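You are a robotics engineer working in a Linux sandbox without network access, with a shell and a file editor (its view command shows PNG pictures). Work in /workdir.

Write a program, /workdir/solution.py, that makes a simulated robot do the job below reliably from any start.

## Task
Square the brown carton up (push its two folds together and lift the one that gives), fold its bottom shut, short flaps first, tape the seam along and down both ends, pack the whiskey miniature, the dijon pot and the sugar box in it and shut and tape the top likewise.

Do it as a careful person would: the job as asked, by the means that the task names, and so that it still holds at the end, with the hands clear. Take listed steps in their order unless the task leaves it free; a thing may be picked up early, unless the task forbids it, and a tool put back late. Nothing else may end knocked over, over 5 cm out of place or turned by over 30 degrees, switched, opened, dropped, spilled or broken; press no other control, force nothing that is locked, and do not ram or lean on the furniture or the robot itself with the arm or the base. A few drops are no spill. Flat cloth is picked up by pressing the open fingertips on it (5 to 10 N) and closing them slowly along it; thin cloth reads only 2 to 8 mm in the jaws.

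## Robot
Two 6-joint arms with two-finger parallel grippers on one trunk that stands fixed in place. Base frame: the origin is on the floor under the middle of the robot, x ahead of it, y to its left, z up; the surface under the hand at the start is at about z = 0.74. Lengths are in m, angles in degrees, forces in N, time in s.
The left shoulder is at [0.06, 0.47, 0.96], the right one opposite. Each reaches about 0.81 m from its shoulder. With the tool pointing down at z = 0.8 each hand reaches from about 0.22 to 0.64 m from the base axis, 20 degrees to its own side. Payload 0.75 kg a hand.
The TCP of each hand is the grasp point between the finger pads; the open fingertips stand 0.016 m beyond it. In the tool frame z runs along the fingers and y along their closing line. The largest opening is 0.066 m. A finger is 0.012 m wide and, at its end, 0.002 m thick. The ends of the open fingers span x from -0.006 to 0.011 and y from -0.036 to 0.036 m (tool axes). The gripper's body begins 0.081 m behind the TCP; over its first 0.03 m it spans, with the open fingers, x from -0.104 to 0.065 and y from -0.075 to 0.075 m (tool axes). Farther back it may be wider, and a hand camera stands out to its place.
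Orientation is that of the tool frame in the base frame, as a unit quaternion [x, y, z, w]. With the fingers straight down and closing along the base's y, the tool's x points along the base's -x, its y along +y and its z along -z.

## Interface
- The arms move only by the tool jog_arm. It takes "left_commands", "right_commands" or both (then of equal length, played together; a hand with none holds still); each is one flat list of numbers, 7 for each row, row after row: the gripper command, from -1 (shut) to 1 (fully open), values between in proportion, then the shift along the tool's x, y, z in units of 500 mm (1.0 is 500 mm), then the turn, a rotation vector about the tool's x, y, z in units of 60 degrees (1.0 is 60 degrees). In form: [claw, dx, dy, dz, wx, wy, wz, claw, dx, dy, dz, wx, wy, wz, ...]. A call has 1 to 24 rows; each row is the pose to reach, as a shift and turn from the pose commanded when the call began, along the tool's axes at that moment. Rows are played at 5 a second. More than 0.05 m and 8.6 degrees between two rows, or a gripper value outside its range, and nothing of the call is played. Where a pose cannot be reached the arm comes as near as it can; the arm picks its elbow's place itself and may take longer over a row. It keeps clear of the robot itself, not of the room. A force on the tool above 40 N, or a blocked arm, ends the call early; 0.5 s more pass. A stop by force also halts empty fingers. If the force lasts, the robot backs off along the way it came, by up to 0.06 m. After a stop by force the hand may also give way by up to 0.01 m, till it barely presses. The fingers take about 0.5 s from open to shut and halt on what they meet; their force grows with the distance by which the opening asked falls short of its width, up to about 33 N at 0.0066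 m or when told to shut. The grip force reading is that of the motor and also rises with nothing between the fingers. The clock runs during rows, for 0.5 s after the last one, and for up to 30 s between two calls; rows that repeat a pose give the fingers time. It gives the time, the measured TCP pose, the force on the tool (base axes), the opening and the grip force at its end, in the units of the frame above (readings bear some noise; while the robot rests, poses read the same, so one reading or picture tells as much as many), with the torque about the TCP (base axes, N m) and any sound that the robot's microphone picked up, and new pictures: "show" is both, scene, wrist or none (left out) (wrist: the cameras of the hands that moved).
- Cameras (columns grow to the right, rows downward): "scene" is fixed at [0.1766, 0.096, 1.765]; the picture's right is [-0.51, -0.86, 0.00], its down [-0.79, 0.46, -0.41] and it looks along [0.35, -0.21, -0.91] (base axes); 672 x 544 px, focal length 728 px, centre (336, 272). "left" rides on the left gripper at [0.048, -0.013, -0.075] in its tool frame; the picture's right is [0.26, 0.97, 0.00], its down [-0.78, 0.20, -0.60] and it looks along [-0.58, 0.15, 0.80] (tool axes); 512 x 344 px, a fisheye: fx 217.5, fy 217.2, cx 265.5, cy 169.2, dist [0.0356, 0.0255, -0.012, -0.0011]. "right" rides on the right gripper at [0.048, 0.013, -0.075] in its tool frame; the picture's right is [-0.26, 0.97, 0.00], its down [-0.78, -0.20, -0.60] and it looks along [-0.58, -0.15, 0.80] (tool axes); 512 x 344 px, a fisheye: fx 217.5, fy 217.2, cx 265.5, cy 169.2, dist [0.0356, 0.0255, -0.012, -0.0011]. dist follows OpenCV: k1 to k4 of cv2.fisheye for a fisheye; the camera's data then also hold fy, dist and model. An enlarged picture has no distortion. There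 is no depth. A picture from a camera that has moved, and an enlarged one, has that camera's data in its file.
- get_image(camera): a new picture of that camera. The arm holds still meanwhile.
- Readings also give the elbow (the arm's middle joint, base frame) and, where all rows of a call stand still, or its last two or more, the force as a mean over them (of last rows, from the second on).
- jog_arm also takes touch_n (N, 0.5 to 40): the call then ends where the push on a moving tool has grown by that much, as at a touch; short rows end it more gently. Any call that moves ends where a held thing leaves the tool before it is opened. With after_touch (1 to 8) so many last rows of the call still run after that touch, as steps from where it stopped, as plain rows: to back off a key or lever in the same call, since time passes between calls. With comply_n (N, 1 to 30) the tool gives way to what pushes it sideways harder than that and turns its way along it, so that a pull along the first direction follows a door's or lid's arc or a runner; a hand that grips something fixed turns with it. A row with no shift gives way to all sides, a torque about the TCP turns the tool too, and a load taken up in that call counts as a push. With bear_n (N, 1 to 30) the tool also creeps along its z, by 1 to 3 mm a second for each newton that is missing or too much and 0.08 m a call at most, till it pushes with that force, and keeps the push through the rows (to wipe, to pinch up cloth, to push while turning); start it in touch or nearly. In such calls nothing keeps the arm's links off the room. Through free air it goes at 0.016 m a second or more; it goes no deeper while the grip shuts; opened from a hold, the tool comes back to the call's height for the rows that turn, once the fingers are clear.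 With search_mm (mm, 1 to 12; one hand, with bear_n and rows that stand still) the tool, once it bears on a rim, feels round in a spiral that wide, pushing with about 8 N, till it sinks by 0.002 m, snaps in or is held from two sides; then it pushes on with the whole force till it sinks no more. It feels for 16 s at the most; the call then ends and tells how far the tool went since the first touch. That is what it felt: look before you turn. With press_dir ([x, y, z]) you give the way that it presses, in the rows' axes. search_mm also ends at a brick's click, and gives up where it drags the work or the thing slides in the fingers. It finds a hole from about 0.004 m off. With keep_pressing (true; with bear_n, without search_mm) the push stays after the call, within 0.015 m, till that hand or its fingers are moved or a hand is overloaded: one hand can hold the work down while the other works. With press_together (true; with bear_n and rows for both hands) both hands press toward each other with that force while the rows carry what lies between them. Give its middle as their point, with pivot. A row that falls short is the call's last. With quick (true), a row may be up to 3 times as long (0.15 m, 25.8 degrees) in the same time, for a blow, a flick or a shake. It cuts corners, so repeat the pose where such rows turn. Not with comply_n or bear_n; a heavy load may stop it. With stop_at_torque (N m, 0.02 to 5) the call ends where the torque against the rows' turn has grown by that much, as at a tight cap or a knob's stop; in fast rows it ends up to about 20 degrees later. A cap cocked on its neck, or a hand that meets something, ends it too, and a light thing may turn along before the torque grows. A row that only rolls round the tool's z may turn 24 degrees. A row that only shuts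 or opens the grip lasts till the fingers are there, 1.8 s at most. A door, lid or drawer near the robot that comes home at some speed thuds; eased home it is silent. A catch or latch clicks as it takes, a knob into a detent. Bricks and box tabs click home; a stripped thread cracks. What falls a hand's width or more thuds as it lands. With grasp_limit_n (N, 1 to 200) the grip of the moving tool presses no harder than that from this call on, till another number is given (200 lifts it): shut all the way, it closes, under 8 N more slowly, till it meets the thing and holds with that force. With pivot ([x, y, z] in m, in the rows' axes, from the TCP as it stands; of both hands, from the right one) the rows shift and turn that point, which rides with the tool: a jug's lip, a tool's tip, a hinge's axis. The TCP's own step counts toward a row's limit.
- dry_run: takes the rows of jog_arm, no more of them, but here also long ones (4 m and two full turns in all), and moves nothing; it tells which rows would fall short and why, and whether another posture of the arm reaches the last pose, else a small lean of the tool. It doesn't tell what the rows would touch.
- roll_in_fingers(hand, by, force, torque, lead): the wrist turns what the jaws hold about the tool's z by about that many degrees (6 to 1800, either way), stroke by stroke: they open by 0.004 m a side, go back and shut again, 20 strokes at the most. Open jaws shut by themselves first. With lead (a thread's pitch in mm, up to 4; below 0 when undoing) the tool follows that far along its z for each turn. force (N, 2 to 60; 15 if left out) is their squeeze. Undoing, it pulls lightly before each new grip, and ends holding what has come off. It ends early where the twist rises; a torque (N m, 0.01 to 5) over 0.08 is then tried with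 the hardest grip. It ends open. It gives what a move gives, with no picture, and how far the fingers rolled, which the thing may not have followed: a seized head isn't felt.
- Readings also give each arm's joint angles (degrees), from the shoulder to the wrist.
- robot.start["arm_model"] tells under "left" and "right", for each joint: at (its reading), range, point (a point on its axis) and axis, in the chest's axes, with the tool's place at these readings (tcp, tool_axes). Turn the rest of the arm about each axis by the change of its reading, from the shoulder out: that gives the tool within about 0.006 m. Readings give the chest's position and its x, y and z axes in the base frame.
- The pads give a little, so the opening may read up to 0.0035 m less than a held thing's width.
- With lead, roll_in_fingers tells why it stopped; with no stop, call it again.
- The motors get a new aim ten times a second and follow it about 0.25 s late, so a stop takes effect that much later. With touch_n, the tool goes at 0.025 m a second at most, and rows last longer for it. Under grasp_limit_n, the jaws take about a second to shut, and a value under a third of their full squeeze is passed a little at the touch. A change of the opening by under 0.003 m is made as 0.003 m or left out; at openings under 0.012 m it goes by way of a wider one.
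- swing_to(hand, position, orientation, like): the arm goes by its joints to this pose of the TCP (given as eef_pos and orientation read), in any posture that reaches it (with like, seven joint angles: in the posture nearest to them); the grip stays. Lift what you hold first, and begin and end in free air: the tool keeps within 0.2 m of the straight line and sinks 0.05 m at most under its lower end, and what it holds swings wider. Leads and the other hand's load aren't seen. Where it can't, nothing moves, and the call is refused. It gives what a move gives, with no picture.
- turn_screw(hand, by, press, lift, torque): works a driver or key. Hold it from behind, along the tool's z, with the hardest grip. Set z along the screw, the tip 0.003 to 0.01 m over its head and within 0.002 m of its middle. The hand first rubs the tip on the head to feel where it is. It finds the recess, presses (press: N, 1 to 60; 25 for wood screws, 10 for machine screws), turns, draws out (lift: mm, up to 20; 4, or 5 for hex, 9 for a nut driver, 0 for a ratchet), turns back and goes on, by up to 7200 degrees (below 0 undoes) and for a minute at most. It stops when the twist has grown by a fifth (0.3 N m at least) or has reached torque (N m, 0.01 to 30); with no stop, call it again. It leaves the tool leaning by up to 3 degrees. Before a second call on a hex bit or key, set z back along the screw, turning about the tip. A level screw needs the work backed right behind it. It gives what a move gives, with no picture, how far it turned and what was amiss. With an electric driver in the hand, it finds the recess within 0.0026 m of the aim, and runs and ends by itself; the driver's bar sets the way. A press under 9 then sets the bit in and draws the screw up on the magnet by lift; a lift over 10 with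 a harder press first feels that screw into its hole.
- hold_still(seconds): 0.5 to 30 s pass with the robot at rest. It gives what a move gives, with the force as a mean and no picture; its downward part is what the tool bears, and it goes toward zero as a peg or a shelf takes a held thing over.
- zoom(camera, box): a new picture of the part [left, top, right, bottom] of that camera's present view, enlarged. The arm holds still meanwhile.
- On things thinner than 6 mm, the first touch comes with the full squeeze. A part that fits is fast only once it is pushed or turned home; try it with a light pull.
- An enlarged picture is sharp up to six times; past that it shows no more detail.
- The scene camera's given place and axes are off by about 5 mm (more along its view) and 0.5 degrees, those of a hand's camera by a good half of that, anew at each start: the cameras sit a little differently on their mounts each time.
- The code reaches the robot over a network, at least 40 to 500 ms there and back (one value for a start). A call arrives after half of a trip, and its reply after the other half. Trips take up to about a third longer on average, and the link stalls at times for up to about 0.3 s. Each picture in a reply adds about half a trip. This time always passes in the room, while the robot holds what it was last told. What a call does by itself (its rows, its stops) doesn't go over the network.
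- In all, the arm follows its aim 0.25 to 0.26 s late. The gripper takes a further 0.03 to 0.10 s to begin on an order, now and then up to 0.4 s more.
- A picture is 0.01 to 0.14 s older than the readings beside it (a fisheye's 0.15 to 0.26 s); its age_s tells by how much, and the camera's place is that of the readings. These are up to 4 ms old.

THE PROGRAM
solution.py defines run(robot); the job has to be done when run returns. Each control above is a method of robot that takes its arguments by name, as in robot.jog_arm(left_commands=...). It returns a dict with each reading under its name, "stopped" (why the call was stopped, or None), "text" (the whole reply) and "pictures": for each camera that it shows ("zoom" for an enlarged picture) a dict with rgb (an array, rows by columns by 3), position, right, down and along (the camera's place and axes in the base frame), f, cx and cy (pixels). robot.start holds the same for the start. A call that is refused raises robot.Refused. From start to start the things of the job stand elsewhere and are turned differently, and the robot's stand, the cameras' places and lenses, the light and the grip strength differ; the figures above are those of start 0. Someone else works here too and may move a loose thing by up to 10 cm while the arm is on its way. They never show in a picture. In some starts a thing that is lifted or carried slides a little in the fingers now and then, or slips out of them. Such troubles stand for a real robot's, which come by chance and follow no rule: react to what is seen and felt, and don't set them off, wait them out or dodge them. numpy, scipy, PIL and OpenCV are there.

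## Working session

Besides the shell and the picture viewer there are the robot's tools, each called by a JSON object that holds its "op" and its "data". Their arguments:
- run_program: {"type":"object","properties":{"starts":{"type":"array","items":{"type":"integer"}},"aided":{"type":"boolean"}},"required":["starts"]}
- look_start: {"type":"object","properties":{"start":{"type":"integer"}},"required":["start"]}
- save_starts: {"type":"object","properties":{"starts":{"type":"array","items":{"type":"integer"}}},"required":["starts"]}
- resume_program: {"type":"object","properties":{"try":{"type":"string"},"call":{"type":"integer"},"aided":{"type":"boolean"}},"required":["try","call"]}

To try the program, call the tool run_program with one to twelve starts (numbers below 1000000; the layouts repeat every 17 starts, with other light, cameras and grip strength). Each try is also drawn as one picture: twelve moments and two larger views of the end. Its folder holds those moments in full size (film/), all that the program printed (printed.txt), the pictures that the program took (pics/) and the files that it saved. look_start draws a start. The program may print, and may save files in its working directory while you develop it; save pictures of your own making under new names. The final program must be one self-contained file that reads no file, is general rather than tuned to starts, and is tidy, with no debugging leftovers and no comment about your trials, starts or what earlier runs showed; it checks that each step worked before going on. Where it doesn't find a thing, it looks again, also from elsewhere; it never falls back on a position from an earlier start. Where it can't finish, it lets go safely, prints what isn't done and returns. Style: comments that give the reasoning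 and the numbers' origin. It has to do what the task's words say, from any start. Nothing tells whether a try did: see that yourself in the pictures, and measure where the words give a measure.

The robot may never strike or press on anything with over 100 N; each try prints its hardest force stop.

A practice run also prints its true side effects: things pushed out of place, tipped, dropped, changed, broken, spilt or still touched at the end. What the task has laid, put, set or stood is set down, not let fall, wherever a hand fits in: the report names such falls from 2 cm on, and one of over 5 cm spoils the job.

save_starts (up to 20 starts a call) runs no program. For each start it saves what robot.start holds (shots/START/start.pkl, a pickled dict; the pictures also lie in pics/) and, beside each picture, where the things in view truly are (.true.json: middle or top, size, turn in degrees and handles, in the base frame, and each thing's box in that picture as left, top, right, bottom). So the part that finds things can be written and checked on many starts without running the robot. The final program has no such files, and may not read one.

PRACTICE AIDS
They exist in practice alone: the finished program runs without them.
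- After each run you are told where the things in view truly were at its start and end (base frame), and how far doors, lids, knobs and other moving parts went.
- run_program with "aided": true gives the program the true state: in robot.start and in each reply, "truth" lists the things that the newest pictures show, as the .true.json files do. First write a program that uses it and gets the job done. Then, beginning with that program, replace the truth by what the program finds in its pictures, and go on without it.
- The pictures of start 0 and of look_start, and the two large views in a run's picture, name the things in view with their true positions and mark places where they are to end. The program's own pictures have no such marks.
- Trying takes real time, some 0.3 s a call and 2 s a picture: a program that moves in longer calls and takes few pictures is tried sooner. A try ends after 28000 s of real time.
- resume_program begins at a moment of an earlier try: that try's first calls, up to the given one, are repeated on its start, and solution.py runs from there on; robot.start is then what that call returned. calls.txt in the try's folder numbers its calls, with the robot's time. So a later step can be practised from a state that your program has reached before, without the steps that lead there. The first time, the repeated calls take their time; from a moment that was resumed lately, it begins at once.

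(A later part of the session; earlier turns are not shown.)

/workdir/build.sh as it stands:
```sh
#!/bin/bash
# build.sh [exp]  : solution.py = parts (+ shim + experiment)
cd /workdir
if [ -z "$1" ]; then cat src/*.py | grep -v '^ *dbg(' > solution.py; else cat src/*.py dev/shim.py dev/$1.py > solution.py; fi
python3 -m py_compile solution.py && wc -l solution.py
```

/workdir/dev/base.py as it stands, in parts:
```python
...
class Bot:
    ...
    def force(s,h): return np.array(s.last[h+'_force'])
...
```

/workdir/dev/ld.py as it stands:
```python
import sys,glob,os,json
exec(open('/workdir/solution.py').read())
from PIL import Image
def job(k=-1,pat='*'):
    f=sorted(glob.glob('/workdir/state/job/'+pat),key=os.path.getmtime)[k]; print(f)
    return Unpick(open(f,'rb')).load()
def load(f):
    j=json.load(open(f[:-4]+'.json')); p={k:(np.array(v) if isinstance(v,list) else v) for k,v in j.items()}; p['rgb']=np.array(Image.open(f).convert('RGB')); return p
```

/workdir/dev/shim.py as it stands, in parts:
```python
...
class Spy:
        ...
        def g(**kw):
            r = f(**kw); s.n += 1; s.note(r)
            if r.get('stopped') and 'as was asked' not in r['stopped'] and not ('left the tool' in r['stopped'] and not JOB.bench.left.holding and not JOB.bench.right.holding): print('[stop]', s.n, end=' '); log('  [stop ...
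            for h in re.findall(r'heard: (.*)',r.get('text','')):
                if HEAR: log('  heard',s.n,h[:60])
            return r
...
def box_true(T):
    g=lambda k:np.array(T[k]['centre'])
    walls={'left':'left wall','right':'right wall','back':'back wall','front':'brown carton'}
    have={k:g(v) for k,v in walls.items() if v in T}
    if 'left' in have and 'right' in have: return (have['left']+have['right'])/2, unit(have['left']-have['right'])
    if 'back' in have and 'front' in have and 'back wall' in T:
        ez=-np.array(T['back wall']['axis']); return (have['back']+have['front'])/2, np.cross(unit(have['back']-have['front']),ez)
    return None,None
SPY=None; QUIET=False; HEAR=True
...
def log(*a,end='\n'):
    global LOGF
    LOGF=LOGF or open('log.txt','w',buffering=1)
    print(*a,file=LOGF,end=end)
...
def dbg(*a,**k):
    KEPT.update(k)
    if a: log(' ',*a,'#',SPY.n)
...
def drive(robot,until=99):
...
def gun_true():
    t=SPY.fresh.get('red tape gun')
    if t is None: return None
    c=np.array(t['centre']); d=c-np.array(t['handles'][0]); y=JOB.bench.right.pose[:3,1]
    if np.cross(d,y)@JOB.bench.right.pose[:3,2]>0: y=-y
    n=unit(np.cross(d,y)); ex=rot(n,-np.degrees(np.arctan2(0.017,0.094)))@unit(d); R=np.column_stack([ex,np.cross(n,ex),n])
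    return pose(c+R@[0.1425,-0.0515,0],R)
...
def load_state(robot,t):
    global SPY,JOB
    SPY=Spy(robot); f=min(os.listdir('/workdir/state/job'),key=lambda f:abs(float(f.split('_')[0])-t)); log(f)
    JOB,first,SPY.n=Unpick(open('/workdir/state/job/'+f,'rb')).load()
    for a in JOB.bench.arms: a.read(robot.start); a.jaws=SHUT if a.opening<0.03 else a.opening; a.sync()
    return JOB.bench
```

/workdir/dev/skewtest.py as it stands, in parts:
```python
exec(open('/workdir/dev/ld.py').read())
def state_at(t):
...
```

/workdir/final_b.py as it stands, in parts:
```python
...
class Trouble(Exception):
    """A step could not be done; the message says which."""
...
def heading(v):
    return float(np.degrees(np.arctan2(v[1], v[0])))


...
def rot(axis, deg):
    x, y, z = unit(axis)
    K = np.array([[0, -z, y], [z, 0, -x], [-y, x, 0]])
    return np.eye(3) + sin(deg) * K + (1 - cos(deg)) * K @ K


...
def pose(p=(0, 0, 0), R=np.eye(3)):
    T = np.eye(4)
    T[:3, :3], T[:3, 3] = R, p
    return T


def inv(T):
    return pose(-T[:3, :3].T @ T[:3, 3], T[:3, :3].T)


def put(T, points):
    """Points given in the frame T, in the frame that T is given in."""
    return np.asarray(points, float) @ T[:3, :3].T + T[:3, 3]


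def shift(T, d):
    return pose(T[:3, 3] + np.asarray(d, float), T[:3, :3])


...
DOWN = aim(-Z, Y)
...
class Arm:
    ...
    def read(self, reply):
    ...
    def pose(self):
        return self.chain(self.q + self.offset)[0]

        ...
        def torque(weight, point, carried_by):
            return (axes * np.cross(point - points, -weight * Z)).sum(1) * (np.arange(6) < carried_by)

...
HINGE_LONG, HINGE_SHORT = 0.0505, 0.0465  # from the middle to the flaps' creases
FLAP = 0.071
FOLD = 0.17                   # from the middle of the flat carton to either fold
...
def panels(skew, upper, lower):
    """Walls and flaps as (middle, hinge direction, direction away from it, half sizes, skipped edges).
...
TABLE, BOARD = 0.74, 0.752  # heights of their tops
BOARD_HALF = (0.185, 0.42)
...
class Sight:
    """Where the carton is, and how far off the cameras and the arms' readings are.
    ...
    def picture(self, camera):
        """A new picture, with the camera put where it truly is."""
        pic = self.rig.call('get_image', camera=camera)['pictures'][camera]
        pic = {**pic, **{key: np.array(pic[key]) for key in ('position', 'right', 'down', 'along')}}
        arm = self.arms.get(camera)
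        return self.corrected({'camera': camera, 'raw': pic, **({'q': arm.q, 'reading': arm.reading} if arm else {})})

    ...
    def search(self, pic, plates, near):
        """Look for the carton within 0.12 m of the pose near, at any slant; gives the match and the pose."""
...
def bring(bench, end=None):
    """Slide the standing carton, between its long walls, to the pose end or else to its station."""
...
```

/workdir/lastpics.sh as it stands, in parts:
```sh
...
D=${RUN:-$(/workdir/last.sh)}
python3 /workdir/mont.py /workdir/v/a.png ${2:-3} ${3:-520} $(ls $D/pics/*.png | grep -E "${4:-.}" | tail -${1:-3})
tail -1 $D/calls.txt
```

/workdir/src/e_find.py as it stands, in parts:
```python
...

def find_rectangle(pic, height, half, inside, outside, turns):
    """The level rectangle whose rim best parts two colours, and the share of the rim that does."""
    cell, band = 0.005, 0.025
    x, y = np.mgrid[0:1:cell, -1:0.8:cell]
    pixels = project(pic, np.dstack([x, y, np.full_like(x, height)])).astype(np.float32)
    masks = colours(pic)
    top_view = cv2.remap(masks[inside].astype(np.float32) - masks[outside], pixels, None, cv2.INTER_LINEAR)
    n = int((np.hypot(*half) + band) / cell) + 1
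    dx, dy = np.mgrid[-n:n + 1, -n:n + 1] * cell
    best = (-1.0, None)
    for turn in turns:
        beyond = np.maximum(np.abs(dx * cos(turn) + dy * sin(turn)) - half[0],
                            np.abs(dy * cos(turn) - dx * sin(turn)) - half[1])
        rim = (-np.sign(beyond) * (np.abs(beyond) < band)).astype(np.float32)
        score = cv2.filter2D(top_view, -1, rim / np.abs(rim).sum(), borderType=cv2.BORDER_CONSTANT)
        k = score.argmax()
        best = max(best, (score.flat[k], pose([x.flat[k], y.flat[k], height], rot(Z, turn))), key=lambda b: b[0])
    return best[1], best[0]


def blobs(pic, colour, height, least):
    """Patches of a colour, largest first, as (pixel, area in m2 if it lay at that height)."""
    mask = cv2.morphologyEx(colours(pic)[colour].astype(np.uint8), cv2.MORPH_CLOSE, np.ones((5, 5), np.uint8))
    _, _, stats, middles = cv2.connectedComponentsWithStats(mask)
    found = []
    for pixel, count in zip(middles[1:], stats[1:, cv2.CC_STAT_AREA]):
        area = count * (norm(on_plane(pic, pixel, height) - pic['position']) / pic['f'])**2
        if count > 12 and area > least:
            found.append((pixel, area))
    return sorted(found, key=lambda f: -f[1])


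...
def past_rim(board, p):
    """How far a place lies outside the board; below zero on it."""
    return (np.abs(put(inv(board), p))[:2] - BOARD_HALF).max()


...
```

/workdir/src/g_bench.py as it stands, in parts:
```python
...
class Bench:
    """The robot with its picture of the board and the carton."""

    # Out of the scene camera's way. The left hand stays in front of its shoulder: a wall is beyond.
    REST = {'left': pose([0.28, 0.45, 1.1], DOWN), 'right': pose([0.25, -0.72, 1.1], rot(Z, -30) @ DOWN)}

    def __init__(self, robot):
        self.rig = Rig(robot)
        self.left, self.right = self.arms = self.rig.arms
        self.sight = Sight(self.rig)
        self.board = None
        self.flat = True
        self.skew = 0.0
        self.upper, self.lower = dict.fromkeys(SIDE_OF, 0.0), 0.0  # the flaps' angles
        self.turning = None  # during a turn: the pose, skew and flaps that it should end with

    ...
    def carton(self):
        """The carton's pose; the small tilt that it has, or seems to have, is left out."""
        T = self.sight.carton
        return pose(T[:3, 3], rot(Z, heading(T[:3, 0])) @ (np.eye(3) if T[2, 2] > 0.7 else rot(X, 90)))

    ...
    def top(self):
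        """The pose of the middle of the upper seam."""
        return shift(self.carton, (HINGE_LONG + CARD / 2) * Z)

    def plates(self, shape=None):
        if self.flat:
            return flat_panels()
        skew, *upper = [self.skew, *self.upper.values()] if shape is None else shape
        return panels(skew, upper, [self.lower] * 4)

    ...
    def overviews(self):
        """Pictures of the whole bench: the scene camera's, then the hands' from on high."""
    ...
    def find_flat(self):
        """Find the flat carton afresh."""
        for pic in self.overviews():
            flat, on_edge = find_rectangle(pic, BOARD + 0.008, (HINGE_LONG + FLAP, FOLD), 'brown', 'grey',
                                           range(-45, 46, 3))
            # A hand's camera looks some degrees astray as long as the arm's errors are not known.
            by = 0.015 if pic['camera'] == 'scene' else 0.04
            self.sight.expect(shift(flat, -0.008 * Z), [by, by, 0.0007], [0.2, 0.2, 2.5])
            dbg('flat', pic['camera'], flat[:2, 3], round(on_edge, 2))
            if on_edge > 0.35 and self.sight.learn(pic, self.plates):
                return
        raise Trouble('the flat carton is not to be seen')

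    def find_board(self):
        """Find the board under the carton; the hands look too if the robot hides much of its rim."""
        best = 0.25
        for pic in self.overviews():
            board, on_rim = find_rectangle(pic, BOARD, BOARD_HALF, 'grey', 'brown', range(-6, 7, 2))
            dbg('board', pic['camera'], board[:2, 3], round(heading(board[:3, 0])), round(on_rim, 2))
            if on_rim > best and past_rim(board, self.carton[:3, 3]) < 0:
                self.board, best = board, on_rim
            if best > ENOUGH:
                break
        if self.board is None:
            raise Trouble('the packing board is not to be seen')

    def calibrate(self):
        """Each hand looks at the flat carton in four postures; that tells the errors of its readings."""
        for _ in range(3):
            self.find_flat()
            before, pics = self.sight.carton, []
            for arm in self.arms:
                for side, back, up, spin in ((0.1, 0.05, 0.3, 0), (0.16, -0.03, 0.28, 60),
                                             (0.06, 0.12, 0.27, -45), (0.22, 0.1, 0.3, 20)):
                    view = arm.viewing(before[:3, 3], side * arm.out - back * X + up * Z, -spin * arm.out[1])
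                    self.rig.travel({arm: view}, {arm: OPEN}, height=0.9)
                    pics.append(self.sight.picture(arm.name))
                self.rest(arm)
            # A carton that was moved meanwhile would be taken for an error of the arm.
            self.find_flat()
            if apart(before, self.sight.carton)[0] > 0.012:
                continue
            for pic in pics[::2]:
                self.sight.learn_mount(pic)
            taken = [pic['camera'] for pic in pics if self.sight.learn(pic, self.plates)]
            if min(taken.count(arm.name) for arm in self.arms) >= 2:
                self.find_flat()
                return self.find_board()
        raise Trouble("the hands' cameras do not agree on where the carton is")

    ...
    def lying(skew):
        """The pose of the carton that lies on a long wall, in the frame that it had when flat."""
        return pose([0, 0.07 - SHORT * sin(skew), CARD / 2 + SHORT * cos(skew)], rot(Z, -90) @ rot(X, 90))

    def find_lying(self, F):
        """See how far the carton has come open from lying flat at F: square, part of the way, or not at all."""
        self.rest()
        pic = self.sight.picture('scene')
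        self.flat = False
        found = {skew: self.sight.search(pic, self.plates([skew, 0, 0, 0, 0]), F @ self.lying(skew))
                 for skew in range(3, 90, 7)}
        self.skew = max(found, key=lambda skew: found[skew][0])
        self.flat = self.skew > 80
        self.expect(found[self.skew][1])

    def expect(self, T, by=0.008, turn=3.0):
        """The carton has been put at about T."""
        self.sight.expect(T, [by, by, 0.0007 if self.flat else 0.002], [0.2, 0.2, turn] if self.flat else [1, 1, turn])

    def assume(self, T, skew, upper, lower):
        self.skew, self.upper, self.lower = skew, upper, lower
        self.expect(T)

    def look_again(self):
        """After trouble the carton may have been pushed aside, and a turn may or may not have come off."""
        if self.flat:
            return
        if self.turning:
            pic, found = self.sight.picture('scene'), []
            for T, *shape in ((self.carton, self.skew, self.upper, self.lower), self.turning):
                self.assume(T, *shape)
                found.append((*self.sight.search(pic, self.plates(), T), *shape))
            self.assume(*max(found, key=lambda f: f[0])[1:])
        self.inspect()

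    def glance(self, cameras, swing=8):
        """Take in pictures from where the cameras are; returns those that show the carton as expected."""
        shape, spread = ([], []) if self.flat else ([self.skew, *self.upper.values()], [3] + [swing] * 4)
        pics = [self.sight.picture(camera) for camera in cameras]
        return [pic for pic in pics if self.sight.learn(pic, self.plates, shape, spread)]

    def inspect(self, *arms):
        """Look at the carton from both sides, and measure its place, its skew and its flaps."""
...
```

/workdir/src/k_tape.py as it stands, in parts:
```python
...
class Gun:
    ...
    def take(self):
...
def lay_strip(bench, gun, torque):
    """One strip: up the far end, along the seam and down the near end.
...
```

```bash
cd /workdir && python3 - <<'E'
p='/workdir/src/g_bench.py'; s=open(p).read()
a=s.index('    def find_board(self):'); b=s.index('    def calibrate(self):')
s=s[:a]+'''    def find_board(self):
        """Find the board under the flat carton; the hands look too if much of its rim is hidden."""
        corners = put(self.carton, np.multiply([[1, 1, 0], [1, -1, 0], [-1, -1, 0], [-1, 1, 0]], [*self.FLAT, 0]))
        best = 0.25
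        for pic in self.overviews():
            board, on_rim = find_rectangle(pic, BOARD, BOARD_HALF, 'grey', 'brown', range(-6, 7, 2), corners)
            dbg('board', pic['camera'], board[:2, 3], round(heading(board[:3, 0])), round(on_rim, 2))
            if on_rim > best and past_rim(board, self.carton[:3, 3]) < 0:
                self.board, best = board, on_rim
            if best > 0.4:
                break
        if self.board is None:
            raise Trouble('the packing board is not to be seen')

'''+s[b:]
s=s.replace('''find_rectangle(pic, BOARD + 0.008, (HINGE_LONG + FLAP, FOLD), 'brown', 'grey',
                                           range(-45, 46, 3))''','''find_rectangle(pic, BOARD + 0.008, self.FLAT, 'brown', 'grey', range(-45, 46, 3))''')
s=s.replace('''rot(Z, -30) @ DOWN)}

''','''rot(Z, -30) @ DOWN)}
    FLAT = (HINGE_LONG + FLAP, FOLD)  # half the size of the flat carton

''',1)
a=s.index('    def find_lying(self, F):'); b=s.index('    def expect(self, T, by')
s=s[:a]+'''    def recognise(self, guesses):
        """Which of the guesses (panels, pose) at the carton fits best, and at what pose."""
        found = []
        for pic in self.overviews():
            found += [(*self.sight.search(pic, *guess), k) for k, guess in enumerate(guesses)]
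            match, T, k = max(found, key=lambda f: f[0])
            dbg('match', pic['camera'], np.round([f[0] for f in found[-len(guesses):]], 2), k)
            if match > 0.6:  # with less, an arm may be hiding it
                break
        return k, T

    def find_lying(self, F):
        """See how far the carton has come open from lying flat at F: square, part of the way, or not at all."""
        self.flat, skews = False, range(3, 90, 7)
        k, T = self.recognise([(self.plates([skew, 0, 0, 0, 0]), F @ self.lying(skew)) for skew in skews])
        self.skew = skews[k]
        self.flat = self.skew > 80
        self.expect(T)

'''+s[b:]
a=s.index("            pic, found = self.sight.picture('scene'), []"); b=s.index('        self.inspect()\n\n    def glance')
s=s[:a]+'''            states = [(self.carton, self.skew, self.upper, self.lower), self.turning]
            k, T = self.recognise([(panels(skew, list(upper.values()), [lower] * 4), T)
                                   for T, skew, upper, lower in states])
            self.assume(T, *states[k][1:])
'''+s[b:]
open(p,'w').write(s)
p='/workdir/src/e_find.py'; s=open(p).read()
s=s.replace('''def find_rectangle(pic, height, half, inside, outside, turns):
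    """The level rectangle whose rim best parts two colours, and the share of the rim that does."""''','''def find_rectangle(pic, height, half, inside, outside, turns, cover=None):
    """The level rectangle whose rim best parts two colours, and the share of the rim that does.

    cover gives the corners of a thing that lies on the rectangle, and so counts as its inside.
    """''')
s=s.replace('''pixels, None, cv2.INTER_LINEAR)
    n = int((np.hypot(*half)''','''pixels, None, cv2.INTER_LINEAR)
    if cover is not None:
        cv2.fillConvexPoly(top_view, np.round((cover[:, 1::-1] - [y[0, 0], x[0, 0]]) / cell).astype(np.int32), 1)
    n = int((np.hypot(*half)''')
open(p,'w').write(s)
E
cat > dev/exp.py <<'E'
def run(robot):
    drive(robot,4)
E
./build.sh exp; grep -n "turning" src/*.py | cut -c1-170; cat > /tmp/t.py <<'E'
exec(open('/workdir/dev/ld.py').read())
class R: start={'pictures':{'scene':{'position':[0,0,0]}}}
class Rg: robot=R; arms=[]
S=Sight(Rg)
for d in sorted(glob.glob('/workdir/runs/1[45][01]_start2*'))[8:]:
    P=sorted(glob.glob(d+'/pics/*.png'),key=lambda f:int(os.path.basename(f).split('_')[0])); K=''.join(os.path.basename(f).split('_')[1][0] for f in P)
    i=K.index('lrss',3)+2
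    a,b=load(P[i]),load(P[i+1])
    flat,_=find_rectangle(a, BOARD + 0.008, Bench.FLAT, 'brown', 'grey', range(-45, 46, 3)); F=shift(flat,-0.008*Z)
    print(d[-3:],np.round([S.search(b,panels(k,[0]*4,[0]*4),F@Bench.lying(k))[0] for k in (3,10,24,45,66,87)],2))
    if d[-3:]=='227':
        c=put(F, np.multiply([[1, 1, 0], [1, -1, 0], [-1, -1, 0], [-1, 1, 0]], [*Bench.FLAT, 0])); print(find_rectangle(a, BOARD, BOARD_HALF, 'grey', 'brown', range(-6, 7, 2), c))
E
python3 /tmp/t.py
```

```text
2526 solution.py
src/g_bench.py:22:        self.turning = None  # during a turn: the pose, skew and flaps that it should end with
src/g_bench.py:158:        if self.turning:
src/g_bench.py:159:            states = [(self.carton, self.skew, self.upper, self.lower), self.turning]
src/i_erect.py:4:# Squaring the carton up and turning it
src/i_erect.py:244:        bench.turning = pose(end, rot(Z, -90)), bench.skew, bench.upper, bench.lower
src/i_erect.py:247:        bench.assume(*bench.turning)
src/i_erect.py:249:    bench.turning = None
src/i_erect.py:256:        bench.turning = pose(end), -bench.skew, dict.fromkeys(SIDE_OF, 0.0), 90.0
src/i_erect.py:259:        bench.assume(*bench.turning)
src/i_erect.py:261:    bench.turning = None
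src/k_tape.py:174:        The roller is pressed sideways by turning the hand on by pry, which forces the jaws apart.
src/z_job.py:16:                ('turning it lengthwise', lambda: turn_lengthwise(bench)),
src/z_job.py:19:                ('turning the carton over', lambda: turn_over(bench)),
208 [0.86 0.69 0.58 0.49 0.44 0.38]
209 [0.9  0.87 0.71 0.54 0.48 0.4 ]
210 [0.9  0.68 0.52 0.41 0.41 0.38]
211 [0.85 0.72 0.56 0.49 0.46 0.4 ]
212 [0.86 0.61 0.52 0.34 0.42 0.36]
213 [0.86 0.74 0.62 0.59 0.57 0.48]
214 [0.84 0.75 0.64 0.55 0.45 0.41]
215 [0.9  0.77 0.57 0.45 0.43 0.36]
216 [0.88 0.91 0.72 0.57 0.51 0.43]
217 [0.87 0.9  0.79 0.47 0.38 0.33]
218 [0.65 0.58 0.39 0.51 0.41 0.4 ]
219 [0.76 0.6  0.55 0.45 0.48 0.38]
220 [0.85 0.82 0.8  0.53 0.4  0.39]
221 [0.81 0.86 0.67 0.53 0.5  0.41]
222 [0.88 0.76 0.71 0.58 0.52 0.42]
223 [0.82 0.65 0.49 0.38 0.36 0.35]
224 [0.87 0.87 0.65 0.6  0.53 0.45]
225 [0.82 0.62 0.57 0.53 0.54 0.41]
226 [0.9  0.81 0.62 0.57 0.55 0.47]
227 [0.73 0.63 0.39 0.48 0.41 0.46]
(array([[ 1.   ,  0.   ,  0.   ,  0.34 ],
       [ 0.   ,  1.   ,  0.   , -0.25 ],
       [ 0.   ,  0.   ,  1.   ,  0.752],
       [ 0.   ,  0.   ,  0.   ,  1.   ]]), np.float32(0.32131854))
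228 [0.85 0.71 0.57 0.45 0.48 0.39]
227 [0.35 0.36 0.35 0.33 0.31 0.34]
(array([[ 1.   ,  0.   ,  0.   ,  0.34 ],
       [ 0.   ,  1.   ,  0.   , -0.23 ],
       [ 0.   ,  0.   ,  1.   ,  0.752],
       [ 0.   ,  0.   ,  0.   ,  1.   ]]), np.float32(0.24325356))
```

```bash
cd /workdir && sed -i 's/if match > 0.6:  # with less, an arm may be hiding it/if match > 0.7:  # a wrong guess gets up to 0.6, as does a right one that an arm hides/' src/g_bench.py && ./build.sh go
```

```text
2526 solution.py
```

{"op": "run_program", "data": {"starts": [346,306,227,363], "aided": true}}

```text
start 346: the program ran to its end; ended at 2042 s after 1009 calls; force stops 0; side effects: none; picture: runs/154_start346/film.png
truly, at the start (base frame, m): whiskey miniature middle [0.273, -0.007, 0.792], turned -127.0 degrees; brown carton inside top [0.358, -0.231, 0.825], turned -91.0 degrees; dijon pot middle [0.397, 0.154, 0.785], turned 68.0 degrees; sugar box middle [0.425, -0.04, 0.791], turned 97.0 degrees; brown carton back bottom flap middle [0.314, -0.37, 0.763], turned to 0.0 degrees (shut 90.0, open 0.0); brown carton back wall middle [0.4, -0.372, 0.763], turned to 178.0 degrees (shut 90.0, open 0.0); brown carton front bottom flap middle [0.316, -0.23, 0.754], turned to 0.0 degrees (shut 90.0, open 0.0); brown carton left bottom flap middle [0.321, -0.2, 0.76], turned to 0.0 degrees (shut 90.0, open 0.0); brown carton left wall middle [0.403, -0.202, 0.76], turned to 2.0 degrees (shut 90.0, open 0.0); grey packing board middle [0.352, -0.238, 0.746], turned -91.0 degrees; brown carton back top flap middle [0.487, -0.373, 0.763], turned to 0.0 degrees (shut 90.0, open 0.0); brown carton front top flap middle [0.489, -0.233, 0.754], turned to 0.0 degrees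 (shut 90.0, open 0.0); brown carton left top flap middle [0.486, -0.203, 0.76], turned to 0.0 degrees (shut 90.0, open 0.0); red tape gun middle [0.346, -0.553, 0.781], turned -1.0 degrees; carton leaflet middle [0.657, -0.265, 0.873], turned -90.0 degrees
truly, at the end (base frame, m): brown carton middle [0.368, -0.134, 0.804], turned -177.0 degrees; red tape gun middle [0.362, -0.546, 0.781], turned -2.0 degrees
truly, parts that move: brown carton back bottom flap turns from 90 (shut) to 0 (open) degrees: 0 at the start, 0 to 90.4 on the way, 90 at the end; brown carton back wall turns from 90 (shut) to 0 (open) degrees: 178 at the start, 45 to 178 on the way, 92.5 at the end; brown carton front bottom flap turns from 90 (shut) to 0 (open) degrees: 0 at the start, 0 to 90.4 on the way, 90 at the end; brown carton left bottom flap turns from 90 (shut) to 0 (open) degrees: 0 at the start, 0 to 162.6 on the way, 89.7 at the end; brown carton left wall turns from 90 (shut) to 0 (open) degrees: 2 at the start, 2 to 135 on the way, 87.5 at the end; brown carton back top flap turns from 90 (shut) to 0 (open) degrees: 0 at the start, -109 to 90.4 on the way, 90.1 at the end; brown carton front top flap turns from 90 (shut) to 0 (open) degrees: 0 at the start, -113.4 to 90.6 on the way, 90.1 at the end; brown carton left top flap turns from 90 (shut) to 0 (open) degrees: 0 at the start, 0 to 164.6 on the way, 94.3 at the end
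D0#76 D1#204 D2#328 D3#350 D4#371 D5#392 D6#413 D7#505 D8#529 D9#585 D10#723 D11#815 D12#996 D13#1004 D14#1009

start 306: the program ran to its end; ended at 1482 s after 875 calls; force stops 0; side effects: none; picture: runs/154_start306/film.png
truly, at the start (base frame, m): whiskey miniature middle [0.468, 0.252, 0.759], turned 3.0 degrees; brown carton inside top [0.43, -0.153, 0.825], turned -89.0 degrees; dijon pot middle [0.45, 0.055, 0.785], turned -140.0 degrees; sugar box middle [0.632, 0.076, 0.791], turned 143.0 degrees; brown carton left bottom flap middle [0.392, -0.124, 0.76], turned to 0.0 degrees (shut 90.0, open 0.0); brown carton front bottom flap middle [0.389, -0.154, 0.754], turned to 0.0 degrees (shut 90.0, open 0.0); brown carton back bottom flap middle [0.392, -0.294, 0.763], turned to 0.0 degrees (shut 90.0, open 0.0); brown carton left wall middle [0.474, -0.122, 0.76], turned to 2.0 degrees (shut 90.0, open 0.0); brown carton right bottom flap middle [0.396, -0.324, 0.756], turned to -0.0 degrees (shut 90.0, open 0.0); brown carton back wall middle [0.478, -0.292, 0.763], turned to 178.0 degrees (shut 90.0, open 0.0); grey packing board middle [0.502, -0.222, 0.746], turned -89.0 degrees; brown carton right wall middle [0.479, -0.323, 0.756], turned to 2.0 degrees (shut 90.0, open 0.0); brown carton left top flap middle [0.557, -0.121, 0.76], turned to 0.0 degrees (shut 90.0, open 0.0); brown carton front top flap middle [0.561, -0.151, 0.754], turned to 0.0 degrees (shut 90.0, open 0.0); brown carton back top flap middle [0.564, -0.291, 0.763], turned to 0.0 degrees (shut 90.0, open 0.0); brown carton right top flap middle [0.561, -0.321, 0.756], turned to -0.0 degrees (shut 90.0, open 0.0)
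truly, at the end (base frame, m): brown carton middle [0.421, -0.141, 0.804], turned 176.0 degrees
truly, parts that move: brown carton left bottom flap turns from 90 (shut) to 0 (open) degrees: 0 at the start, 0 to 162.9 on the way, 89.7 at the end; brown carton front bottom flap turns from 90 (shut) to 0 (open) degrees: 0 at the start, -0.6 to 90.4 on the way, 90 at the end; brown carton back bottom flap turns from 90 (shut) to 0 (open) degrees: 0 at the start, 0 to 90.4 on the way, 90 at the end; brown carton left wall turns from 90 (shut) to 0 (open) degrees: 2 at the start, 2 to 135 on the way, 87.4 at the end; brown carton right bottom flap turns from 90 (shut) to 0 (open) degrees: -0 at the start, -0 to 165.7 on the way, 89.7 at the end; brown carton back wall turns from 90 (shut) to 0 (open) degrees: 178 at the start, 45 to 178 on the way, 92.6 at the end; brown carton right wall turns from 90 (shut) to 0 (open) degrees: 2 at the start, 2 to 135 on the way, 87.4 at the end; brown carton left top flap turns from 90 (shut) to 0 (open) degrees: 0 at the start, -1 to 162.7 on the way, 91.7 at the end
D0#69 Trouble with setting the goods aside: the left hand cannot reach [0.31 0.46 0.81].
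While letting go: the left hand cannot reach [0.31 0.46 0.81]
D1#207 D2#301 D3#322 D4#346 D5#370 D6#389 D7#486 D8#513 D9#553 D10#693 D11#776 D12#863 D13#871 D14#875

start 227: the program ran to its end; ended at 2374 s after 1201 calls; force stops 0; side effects: none; picture: runs/154_start227/film.png
truly, at the start (base frame, m): brown carton middle [0.403, -0.232, 0.754], turned -91.0 degrees; whiskey miniature middle [0.273, -0.007, 0.792], turned -127.0 degrees; brown carton inside top [0.358, -0.231, 0.825], turned -91.0 degrees; dijon pot middle [0.397, 0.154, 0.785], turned 68.0 degrees; sugar box middle [0.425, -0.04, 0.791], turned 97.0 degrees; brown carton back wall middle [0.4, -0.372, 0.763], turned to 178.0 degrees (shut 90.0, open 0.0); brown carton right wall middle [0.4, -0.402, 0.756], turned to 2.0 degrees (shut 90.0, open 0.0); brown carton back top flap middle [0.487, -0.373, 0.763], turned to 0.0 degrees (shut 90.0, open 0.0); brown carton back bottom flap middle [0.314, -0.37, 0.763], turned to 0.0 degrees (shut 90.0, open 0.0); brown carton right top flap middle [0.482, -0.403, 0.756], turned to -0.0 degrees (shut 90.0, open 0.0); brown carton right bottom flap middle [0.318, -0.4, 0.756], turned to -0.0 degrees (shut 90.0, open 0.0); red tape gun middle [0.346, -0.553, 0.781], turned -1.0 degrees; brown carton left bottom flap middle [0.321, -0.2, 0.76], turned to 0.0 degrees (shut 90.0, open 0.0); brown carton left wall middle [0.403, -0.202, 0.76], turned to 2.0 degrees (shut 90.0, open 0.0); grey packing board middle [0.352, -0.238, 0.746], turned -91.0 degrees; brown carton front bottom flap middle [0.316, -0.23, 0.754], turned to 0.0 degrees (shut 90.0, open 0.0)
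truly, at the end (base frame, m): brown carton middle [0.386, -0.133, 0.804], turned -174.0 degrees; red tape gun middle [0.371, -0.546, 0.781], turned -1.0 degrees
truly, parts that move: brown carton back wall turns from 90 (shut) to 0 (open) degrees: 178 at the start, 45 to 178 on the way, 92 at the end; brown carton right wall turns from 90 (shut) to 0 (open) degrees: 2 at the start, 2 to 135 on the way, 88 at the end; brown carton back top flap turns from 90 (shut) to 0 (open) degrees: 0 at the start, -108 to 90.4 on the way, 90.2 at the end; brown carton back bottom flap turns from 90 (shut) to 0 (open) degrees: 0 at the start, 0 to 90.6 on the way, 90 at the end; brown carton right top flap turns from 90 (shut) to 0 (open) degrees: -0 at the start, -94.7 to 111.6 on the way, 89.9 at the end; brown carton right bottom flap turns from 90 (shut) to 0 (open) degrees: -0 at the start, -0 to 150 on the way, 89.7 at the end; brown carton left bottom flap turns from 90 (shut) to 0 (open) degrees: 0 at the start, 0 to 151.5 on the way, 89.7 at the end; brown carton left wall turns from 90 (shut) to 0 (open) degrees: 2 at the start, 2 to 135 on the way, 88 at the end
D0#85 D1#200 D2#293 D3#317 D4#339 D5#362 D6#379 D7#568 D8#593 D9#673 D10#816 D11#902 D12#1185 D13#1195 D14#1201

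start 363: the program ran to its end; ended at 1704 s after 870 calls; force stops 0; side effects: none; picture: runs/154_start363/film.png
truly, at the start (base frame, m): brown carton middle [0.403, -0.232, 0.754], turned -91.0 degrees; whiskey miniature middle [0.273, -0.007, 0.792], turned -127.0 degrees; brown carton inside top [0.358, -0.231, 0.825], turned -91.0 degrees; dijon pot middle [0.397, 0.154, 0.785], turned 68.0 degrees; sugar box middle [0.425, -0.04, 0.791], turned 97.0 degrees; brown carton back bottom flap middle [0.314, -0.37, 0.763], turned to 0.0 degrees (shut 90.0, open 0.0); brown carton back wall middle [0.4, -0.372, 0.763], turned to 178.0 degrees (shut 90.0, open 0.0); red tape gun middle [0.346, -0.553, 0.781], turned -1.0 degrees; brown carton back top flap middle [0.487, -0.373, 0.763], turned to 0.0 degrees (shut 90.0, open 0.0); brown carton front bottom flap middle [0.316, -0.23, 0.754], turned to 0.0 degrees (shut 90.0, open 0.0); grey packing board middle [0.352, -0.238, 0.746], turned -91.0 degrees; brown carton left bottom flap middle [0.321, -0.2, 0.76], turned to 0.0 degrees (shut 90.0, open 0.0); brown carton left wall middle [0.403, -0.202, 0.76], turned to 2.0 degrees (shut 90.0, open 0.0); brown carton front top flap middle [0.489, -0.233, 0.754], turned to 0.0 degrees (shut 90.0, open 0.0); brown carton left top flap middle [0.486, -0.203, 0.76], turned to 0.0 degrees (shut 90.0, open 0.0); carton leaflet middle [0.657, -0.265, 0.873], turned -90.0 degrees
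truly, at the end (base frame, m): brown carton middle [0.371, -0.132, 0.804], turned -177.0 degrees; red tape gun middle [0.364, -0.548, 0.781], turned -1.0 degrees
truly, parts that move: brown carton back bottom flap turns from 90 (shut) to 0 (open) degrees: 0 at the start, 0 to 90.4 on the way, 90 at the end; brown carton back wall turns from 90 (shut) to 0 (open) degrees: 178 at the start, 45 to 178 on the way, 92.6 at the end; brown carton back top flap turns from 90 (shut) to 0 (open) degrees: 0 at the start, -109.8 to 90.4 on the way, 90.2 at the end; brown carton front bottom flap turns from 90 (shut) to 0 (open) degrees: 0 at the start, -0.3 to 90.4 on the way, 90 at the end; brown carton left bottom flap turns from 90 (shut) to 0 (open) degrees: 0 at the start, 0 to 160.4 on the way, 89.7 at the end; brown carton left wall turns from 90 (shut) to 0 (open) degrees: 2 at the start, 2 to 135 on the way, 87.4 at the end; brown carton front top flap turns from 90 (shut) to 0 (open) degrees: 0 at the start, -110.7 to 90.5 on the way, 90.2 at the end; brown carton left top flap turns from 90 (shut) to 0 (open) degrees: 0 at the start, -0.1 to 160.9 on the way, 90.5 at the end
D0#80 D1#182 D2#270 D3#294 D4#315 D5#340 D6#362 D7#452 D8#478 D9#543 D10#683 D11#770 D12#856 D13#864 D14#870
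```

```bash
cd /workdir; for s in 346 227; do echo "== $s"; awk '/^D6#/{p=1} /^D7#/{p=0} /^D11#/{p=1} p' runs/154_start$s/log.txt | cut -c1-175 | awk '/^  t /{printf "%s ",$2; next} /heard/{printf "%s%s ",$2,substr($3,1,4); next} {print}' | grep -v "^  put\|^  fg"; done; grep -h "match\|board" runs/154_start*/log.txt | cut -c1-150; grep -A12 TROUBLE runs/154_start306/log.txt | cut -c1-200
```

```text
== 346
D6#413 t=798
  gun 1.16 19 # 447
  pry 17.0 -1.33 0.0248 # 451
452rip,   gun 0.93 -3 # 456
457rip   settle 0.015 # 458 true [-15   3 -13] [0 3 1] est [-15   0   0] [0 5 0] roller err [4 7 1] o 0.0217
459rip, 464rip, 465rip   askew 0 # 465
470rip   pry -20.0 1.1 0.0249 # 470
471rip 472snap   put [ 9. -1. -7.] # 480
  inspect l0.71 r0.69 s0.37! skew 3 [88, 88, 69, 69] # 491 true [ 0.362 -0.038  0.873] yaw 6.0 err [ 0.  1. -0.] 2.9 backB=90 backT=2 backW=93 frontB=90 frontT=0 leftB=90 left
0.71 1.0 1.02 1.04 1.05 1.03 0.97 0.98 0.65 0.52 0.62 0.5 D11#815 t=1609
  gun 1.26 23 # 846
849rip   pry 17.0 -1.36 0.0248 # 849
850rip,   gun 0.95 -5 # 854
855snap   settle 0.017 # 856 true [-17   2 -15] [0 5 1] est [-17   0   0] [0 6 0] roller err [ 6 11  0] o 0.0217
857rip, 862rip, 863rip   askew 0 # 863
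870snap   pry -35.0 0.22 0.022 # 873
  inspect l0.65 r0.61 s0.39! skew -2 [88, 88, 87, 69] # 895 true [ 0.355 -0.059  0.804] yaw 2.3 err [0. 3. 0.] 0.9 backT=90 backW=93 frontT=90 leftT=94 leftW=87 rightT=90 righ
0.75 1.03 1.06 1.06 1.02 0.97 0.96 0.91 0.0 0.43   fg 0.85 # 908
  gun 1.18 21 # 936
939rip   pry 17.0 -1.31 0.0249 # 939
940rip,   gun 0.93 -5 # 945
946snap   settle 0.018 # 947 true [-19   2 -15] [0 4 1] est [-18   0   0] [0 5 0] roller err [ 7 10  1] o 0.0217
948rip, 953rip, 954rip   askew 0 # 954
  pry -23.0 1.14 0.0256 # 961
963rip,   put [ 8. -1. -8.] # 971
  inspect l0.71 r0.67 s0.37! skew -2 [90, 90, 90, 90] # 982 true [ 0.361 -0.062  0.804] yaw 3.4 err [-2.  4.  0.] 0.5 backT=90 backW=92 frontT=90 leftT=94 leftW=88 rightT=90 r
0.71 1.0 1.03 1.05 1.01 0.97 0.96 0.92 0.49 0.4 0.28 0.22 D12#996 t=2015
  gun off 18 1 # 1003
D13#1004 t=2033
D14#1009 t=2042
== 227
D6#379 t=670
  gun 1.26 11 # 412
  pry 17.0 -1.18 0.025 # 416
417rip   gun 1.03 -3 # 422
423snap   settle 0.013 # 424 true [-13   8  -8] [0 2 1] est [-13   0   0] [0 3 0] roller err [11  7  0] o 0.0217
425rip, 430rip, 431rip   askew 0 # 431
434rip   pry -23.0 1.04 0.0271 # 436
437rip 438snap   put [ 8. -1. -7.] # 446
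  inspect l0.62 r0.60 s0.63 skew 3 [88, 88, 78, 90] # 457 true [ 0.36  -0.046  0.873] yaw 4.4 err [5. 2. 0.] 2.7 backB=90 backT=1 backW=92 frontB=90 frontT=-0 leftB=90 leftT=0
0.95 1.01 1.07 1.06 1.06 1.04 1.05 0.56 0.68 0.54 0.03 0.44   fg 0.85 # 478
  gun 1.28 13 # 504
  pry 23.0 -1.27 0.0271 # 509
510rip,   gun 0.99 -7 # 515
516snap   settle 0.015 # 517 true [-14   8 -10] [0 2 1] est [-15   0   0] [0 2 0] roller err [10 10  0] o 0.0217
518rip, 521rip 523rip, 524rip   askew 0 # 524
528rip   pry -29.0 1.13 0.0281 # 531
533snap   put [ 8. -1. -7.] # 541
  inspect l0.73 r0.69 s0.60 skew 2 [90, 90, 90, 90] # 552 true [ 0.38  -0.053  0.873] yaw 14.2 err [2. 3. 1.] 0.3 backB=90 backT=2 backW=92 frontB=90 frontT=0 leftB=90 leftT=0
0.92 1.0 1.05 1.07 1.08 1.05 1.03 0.61 0.58 0.48 0.52 0.28 D11#902 t=1734
  gun 1.36 15 # 937
942rip   pry 17.0 -1.17 0.025 # 942
943snap   gun 1.12 -7 # 948
949rip   settle 0.014 # 950 true [-15   7 -11] [0 3 1] est [-14   0   0] [0 3 0] roller err [ 9 11  2] o 0.0217
951rip, 956rip, 957rip   askew 0 # 957
  pry -35.0 0.21 0.0248 # 968
969snap 971rip 973snap   put [10. -2. -8.] # 978
  inspect l0.72 r0.63 s0.55 skew -2 [88, 88, 69, 72] # 991 true [ 0.368 -0.057  0.804] yaw 4.5 err [3. 4. 2.] 0.2 backT=90 backW=92 frontT=90 leftT=91 leftW=88 rightT=90 right
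1.0 1.05 1.09 1.08 1.02 1.0 0.97 0.94 0.02 0.11   fg 0.86 # 1003
  gun 1.36 13 # 1030
1033rip   pry 23.0 -1.36 0.0273 # 1035
1036snap   gun 1.09 -9 # 1041
1042rip   settle 0.016 # 1043 true [-18   7  -9] [0 2 0] est [-16   0   0] [0 1 0] roller err [ 8 13  3] o 0.0217
1044rip, 1049rip, 1050rip   askew 0 # 1050
  pry -35.0 0.2 0.0252 # 1060
1061snap 1063rip 1065snap   put [ 8. -2. -7.] # 1070
  inspect l0.71 r0.68 s0.51 skew -2 [90, 90, 90, 72] # 1083 true [ 0.37  -0.06   0.804] yaw 4.8 err [3. 4. 1.] 0.0 backT=90 backW=92 frontT=90 leftT=91 leftW=88 rightT=90 righ
0.99 1.04 1.11 1.07 1.04 0.99 0.94 0.9 0.01 0.35   fg 0.86 # 1095
  gun 1.35 11 # 1122
1127rip   pry 23.0 -1.42 0.0271 # 1129
1130snap   gun 1.01 -11 # 1132
1133snap   settle 0.017 # 1134 true [-18   8  -8] [0 1 0] est [-17   0   0] [0 0 0] roller err [ 8 13  2] o 0.0217
1135rip, 1140rip, 1141rip   askew 0 # 1141
1146rip   pry -29.0 1.27 0.0283 # 1149
1150rip 1151snap   put [ 7. -0. -5.] # 1159
  inspect l0.71 r0.63 s0.54 skew -1 [90, 90, 90, 72] # 1172 true [ 0.376 -0.062  0.804] yaw 5.6 err [4. 5. 1.] 0.1 backT=90 backW=92 frontT=90 leftT=91 leftW=88 rightT=90 righ
1.01 1.05 1.1 1.08 1.03 0.99 0.96 0.9 0.5 0.4 0.26 0.24 D12#1185 t=2345
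  gun off 28 0 # 1194
D13#1195 t=2364
D14#1201 t=2374
  board scene [ 0.355 -0.23 ] -2 0.34 # 79
  board right [ 0.35 -0.24] 0 0.42 # 84
  match scene [0.76 0.62 0.5  0.41 0.38 0.4  0.45 0.43 0.41 0.36 0.38 0.41 0.44] 0 # 283
  board scene [ 0.495 -0.225] 0 0.63 # 68
  match scene [0.83 0.77 0.7  0.63 0.61 0.55 0.52 0.5  0.49 0.46 0.42 0.45 0.49] 0 # 293
  board scene [ 0.345 -0.24 ] 0 0.41 # 75
  match scene [0.55 0.52 0.51 0.44 0.44 0.51 0.53 0.39 0.38 0.32 0.3  0.3  0.33] 0 # 279
  match right [0.59 0.5  0.48 0.64 0.61 0.5  0.39 0.38 0.39 0.38 0.34 0.36 0.35] 3 # 283
  match left [0.59 0.44 0.43 0.39 0.41 0.41 0.4  0.37 0.37 0.37 0.3  0.3  0.33] 3 # 294
  match right [0.75 0.74 0.7  0.64 0.47 0.52 0.56 0.38 0.37 0.43 0.47 0.49 0.46] 0 # 303
  board scene [ 0.35 -0.23] 0 0.4 # 79
  match scene [0.86 0.68 0.57 0.5  0.47 0.44 0.43 0.39 0.39 0.34 0.33 0.35 0.38] 0 # 261
  TROUBLE the left hand cannot reach [0.31 0.46 0.81] in rows
    new = {arm: arm.row(blend(path[i], path[i + 1], t), np.interp(t, [0, 1], widths[arm][i:i + 2]),
                ~~~~~~~^^^^^^^^^^^^^^^^^^^^^^^^^^^^^^^^^^^^^^^^^^^^^^^^^^^^^^^^^^^^^^^^^^^^^^^^^^^^
                        rows[arm][-1]) for arm, path in paths.items()}
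                        ^^^^^^^^^^^^^^
  File "solution.py", line 325, in row
    raise Trouble(f'the {self.name} hand cannot reach {goal[:3, 3].round(2)}')
<run_path>.Trouble: the left hand cannot reach [0.31 0.46 0.81]
 # 108
  heard 110 thud
  confirm dijon 0.91 # 155
  confirm sugar 0.95 # 188
D1#207 t=295
```

```bash
cd /workdir
grep -h "settle" runs/154_start306/log.txt runs/154_start363/log.txt runs/135_*/log.txt | cut -c1-110; grep -h "pry -" runs/154_start306/log.txt runs/154_start363/log.txt runs/135_*/log.txt runs/133_*/log.txt| awk '{printf "%s/%s ",$2,$3}'; sed -n 900,904p runs/154_start227/calls.txt
cat > dev/exp.py <<'E'
def tell(tag,cam='left'):
    a=JOB.bench.right; top=JOB.bench.top
    SPY.get_image(camera='scene'); T=dict(SPY.fresh); G=gun_true()
    if G is None: SPY.get_image(camera='right'); G=gun_true()
    c,_=box_true(T)
    psi=lambda g:round(np.degrees(np.arctan2(g[0,0],-g[2,0])))
    r=inv(top)@a.pose@inv(JOB.gun.hand)
    s='' if G is None else f"true {((inv(top)@G)[:3,3]*1e3).round().astype(int)} {psi(inv(top)@G)} side {np.degrees(np.arcsin((inv(top)@G)[1,0])):.0f}"
    log('   ',tag,'#',SPY.n,s,'read',(r[:3,3]*1e3).round().astype(int),psi(r),'F',a.force.round().astype(int),'T',a.torque.round(2),'o',a.opening,'box','' if c is None else ((c-top[:3,3]+0.052*Z)*1e3).round().astype(int), 'q',a.q.round().astype(int),'gq',(a.goal_q-a.offset).round().astype(int))
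def run(robot):
    b=load_state(robot,1734); g=JOB.gun
    log(b.right.low,b.right.high,b.right.offset)
    for name in ('roll','move'):
        def wrap_(name):
            old=getattr(Gun,name)
            def new(s,top,*a):
                r=old(s,top,*a); tell(f"{name} {np.round(a[-1],3)}"); return r
            setattr(Gun,name,new)
        wrap_(name)
    try:
        bring(b); g.take(); lay_strip(b,g,1.1)
    except Exception: log(traceback.format_exc())
E
./build.sh exp
```

```text
  settle 0.007 # 437 true [-10  -2  -1] [ 0 -1  1] est [-7  0  0] [ 0 -2  0] roller err [2 4 2] o 0.0217
  settle 0.006 # 819 true [-8 -3 -2] [ 0 -3  1] est [-6  0  0] [ 0 -4  0] roller err [0 6 2] o 0.0217
  settle 0.012 # 403 true [-12   6 -12] [0 1 1] est [-12   0   0] [0 3 0] roller err [9 8 0] o 0.0216
  settle 0.013 # 809 true [-13   5 -13] [0 1 0] est [-13   0   0] [0 3 0] roller err [6 9 1] o 0.0216
  settle 0.008 # 394 true [-9 11  9] [0 1 0] est [-8  0  0] [ 0 -2  0] roller err [10  0  2] o 0.0216
  settle 0.006 # 799 true [-7 10  1] [ 0 -3  0] est [-6  0  0] [ 0 -3  0] roller err [ 9 -2  2] o 0.0216
  settle 0.003 # 388 true [-6 -2 -1] [ 0 -3  0] est [-3  0  0] [ 0 -4  0] roller err [-1  4  2] o 0.0218
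  settle 0.007 # 766 true [-10  -4  -4] [ 0 -2  1] est [-7  0  0] [ 0 -3  0] roller err [-1  7  2] o 0.0218
  settle 0.006 # 419 true [-7  6  0] [ 0 -2  0] est [-6  0  0] [ 0 -3  0] roller err [7 3 1] o 0.0217
  settle 0.006 # 797 true [-8  4 -1] [ 0 -3  1] est [-6  0  0] [ 0 -3  0] roller err [ 7 -1  2] o 0.0217
  settle 0.012 # 392 true [-13   3  -4] [ 0 -2  0] est [-12   0   0] [ 0 -2  0] roller err [3 6 1] o 0.0217
  settle 0.008 # 852 true [-8  2 -6] [ 0 -4  0] est [-8  0  0] [ 0 -3  0] roller err [1 5 1] o 0.0217
  settle 0.001 # 402 true [-2 -1 13] [ 0 -2  0] est [-1  0  0] [ 0 -5  0] roller err [-3 -3  1] o 0.0217
  settle 0.005 # 786 true [-7 -3  7] [ 0 -3 -1] est [-5  0  0] [ 0 -4  0] roller err [-5 -5  2] o 0.0217
  settle 0.007 # 400 true [-9  2  0] [ 0 -3  0] est [-7  0  0] [ 0 -3  0] roller err [1 1 2] o 0.0216
  settle 0.008 # 825 true [-10   1  -2] [ 0 -4  0] est [-8  0  0] [ 0 -4  0] roller err [2 2 2] o 0.0216
  settle -0.001 # 401 true [-1 -2  4] [ 0 -3  0] est [0 0 0] [ 0 -3  0] roller err [-3 -5  1] o 0.0218
  settle 0.002 # 792 true [-4 -3  2] [ 0 -3  0] est [-2  0  0] [ 0 -3  0] roller err [-5 -2  2] o 0.0218
  settle 0.020 # 473 true [-19   3 -12] [0 0 1] est [-20   0   0] [0 1 0] roller err [8 9 0] o 0.0217
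  settle 0.013 # 897 true [-13   3 -14] [0 1 1] est [-13   0   0] [0 3 0] roller err [7 9 1] o 0.0217
-17.0/1.0 -20.0/0.91 -20.0/0.94 -20.0/0.92 -17.0/0.93 -17.0/1.06 -23.0/0.97 -20.0/0.99 -23.0/0.98 -20.0/0.98 -20.0/0.97 -20.0/0.95 -20.0/0.94 -17.0/0.95 -17.0/0.93 -17.0/1.06 -23.0/1.1 -17.0/1.1 -20.0/1.11 -20.0/1.1 -17.0/1.02 -17.0/0.9 -17.0/1.01 -17.0/1.07 -23.0/0.97 -20.0/0.93 -17.0/0.95 -17.0/1.01 -17.0/1.11 -17.0/1.16 -17.0/0.96 -20.0/0.95 -17.0/0.93 -17.0/0.93 -20.0/1.07 -20.0/0.98 -20.0/1.03 900 1727.1 s get_image
901 1727.5 s get_image
902 1733.9 s hold_still
903 1734.2 s get_image
904 1736.6 s jog_arm
2546 solution.py
```

{"op": "resume_program", "data": {"try": "154_start227", "call": 902, "aided": true}}

```text
start 227: the program ran to its end; ended at 1881 s after 76 calls; force stops 0; side effects: parcel gun is still touched; picture: runs/155_start227/film.png
truly, at the start (base frame, m): brown carton middle [0.403, -0.232, 0.754], turned -91.0 degrees; whiskey miniature middle [0.273, -0.007, 0.792], turned -127.0 degrees; brown carton inside top [0.358, -0.231, 0.825], turned -91.0 degrees; dijon pot middle [0.397, 0.154, 0.785], turned 68.0 degrees; sugar box middle [0.425, -0.04, 0.791], turned 97.0 degrees; brown carton back wall middle [0.4, -0.372, 0.763], turned to 178.0 degrees (shut 90.0, open 0.0); brown carton right wall middle [0.4, -0.402, 0.756], turned to 2.0 degrees (shut 90.0, open 0.0); brown carton back top flap middle [0.487, -0.373, 0.763], turned to 0.0 degrees (shut 90.0, open 0.0); brown carton back bottom flap middle [0.314, -0.37, 0.763], turned to 0.0 degrees (shut 90.0, open 0.0); brown carton right top flap middle [0.482, -0.403, 0.756], turned to -0.0 degrees (shut 90.0, open 0.0); brown carton right bottom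 flap middle [0.318, -0.4, 0.756], turned to -0.0 degrees (shut 90.0, open 0.0); red tape gun middle [0.346, -0.553, 0.781], turned -1.0 degrees; brown carton left bottom flap middle [0.321, -0.2, 0.76], turned to 0.0 degrees (shut 90.0, open 0.0); brown carton left wall middle [0.403, -0.202, 0.76], turned to 2.0 degrees (shut 90.0, open 0.0); grey packing board middle [0.352, -0.238, 0.746], turned -91.0 degrees; brown carton front bottom flap middle [0.316, -0.23, 0.754], turned to 0.0 degrees (shut 90.0, open 0.0)
truly, at the end (base frame, m): brown carton middle [0.377, -0.128, 0.804], turned -175.0 degrees; brown carton back top flap middle [0.363, -0.021, 0.855], turned to 90.3 degrees (shut 90.0, open 0.0); brown carton back wall middle [0.36, 0.015, 0.804], turned to 92.1 degrees (shut 90.0, open 0.0); red tape gun middle [0.35, -0.258, 1.054], turned 65.0 degrees; brown carton right top flap middle [0.302, -0.061, 0.851], turned to 90.0 degrees (shut 90.0, open 0.0); brown carton front top flap middle [0.374, -0.093, 0.855], turned to 90.2 degrees (shut 90.0, open 0.0); brown carton right wall middle [0.267, -0.065, 0.804], turned to 87.9 degrees (shut 90.0, open 0.0); grey packing board middle [0.352, -0.238, 0.746], turned -91.0 degrees; carton leaflet middle [0.657, -0.265, 0.873], turned -90.0 degrees
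truly, parts that move: brown carton back wall turns from 90 (shut) to 0 (open) degrees: 178 at the start, 45 to 178 on the way, 92.1 at the end; brown carton right wall turns from 90 (shut) to 0 (open) degrees: 2 at the start, 2 to 135 on the way, 87.9 at the end; brown carton back top flap turns from 90 (shut) to 0 (open) degrees: 0 at the start, -108 to 90.4 on the way, 90.3 at the end; brown carton back bottom flap turns from 90 (shut) to 0 (open) degrees: 0 at the start, 0 to 90.6 on the way, 90 at the end; brown carton right top flap turns from 90 (shut) to 0 (open) degrees: -0 at the start, -94.7 to 111.6 on the way, 90 at the end; brown carton right bottom flap turns from 90 (shut) to 0 (open) degrees: -0 at the start, -0 to 150 on the way, 89.7 at the end; brown carton left bottom flap turns from 90 (shut) to 0 (open) degrees: 0 at the start, 0 to 151.5 on the way, 89.7 at the end; brown carton left wall turns from 90 (shut) to 0 (open) degrees: 2 at the start, 2 to 135 on the way, 87.9 at the end
```

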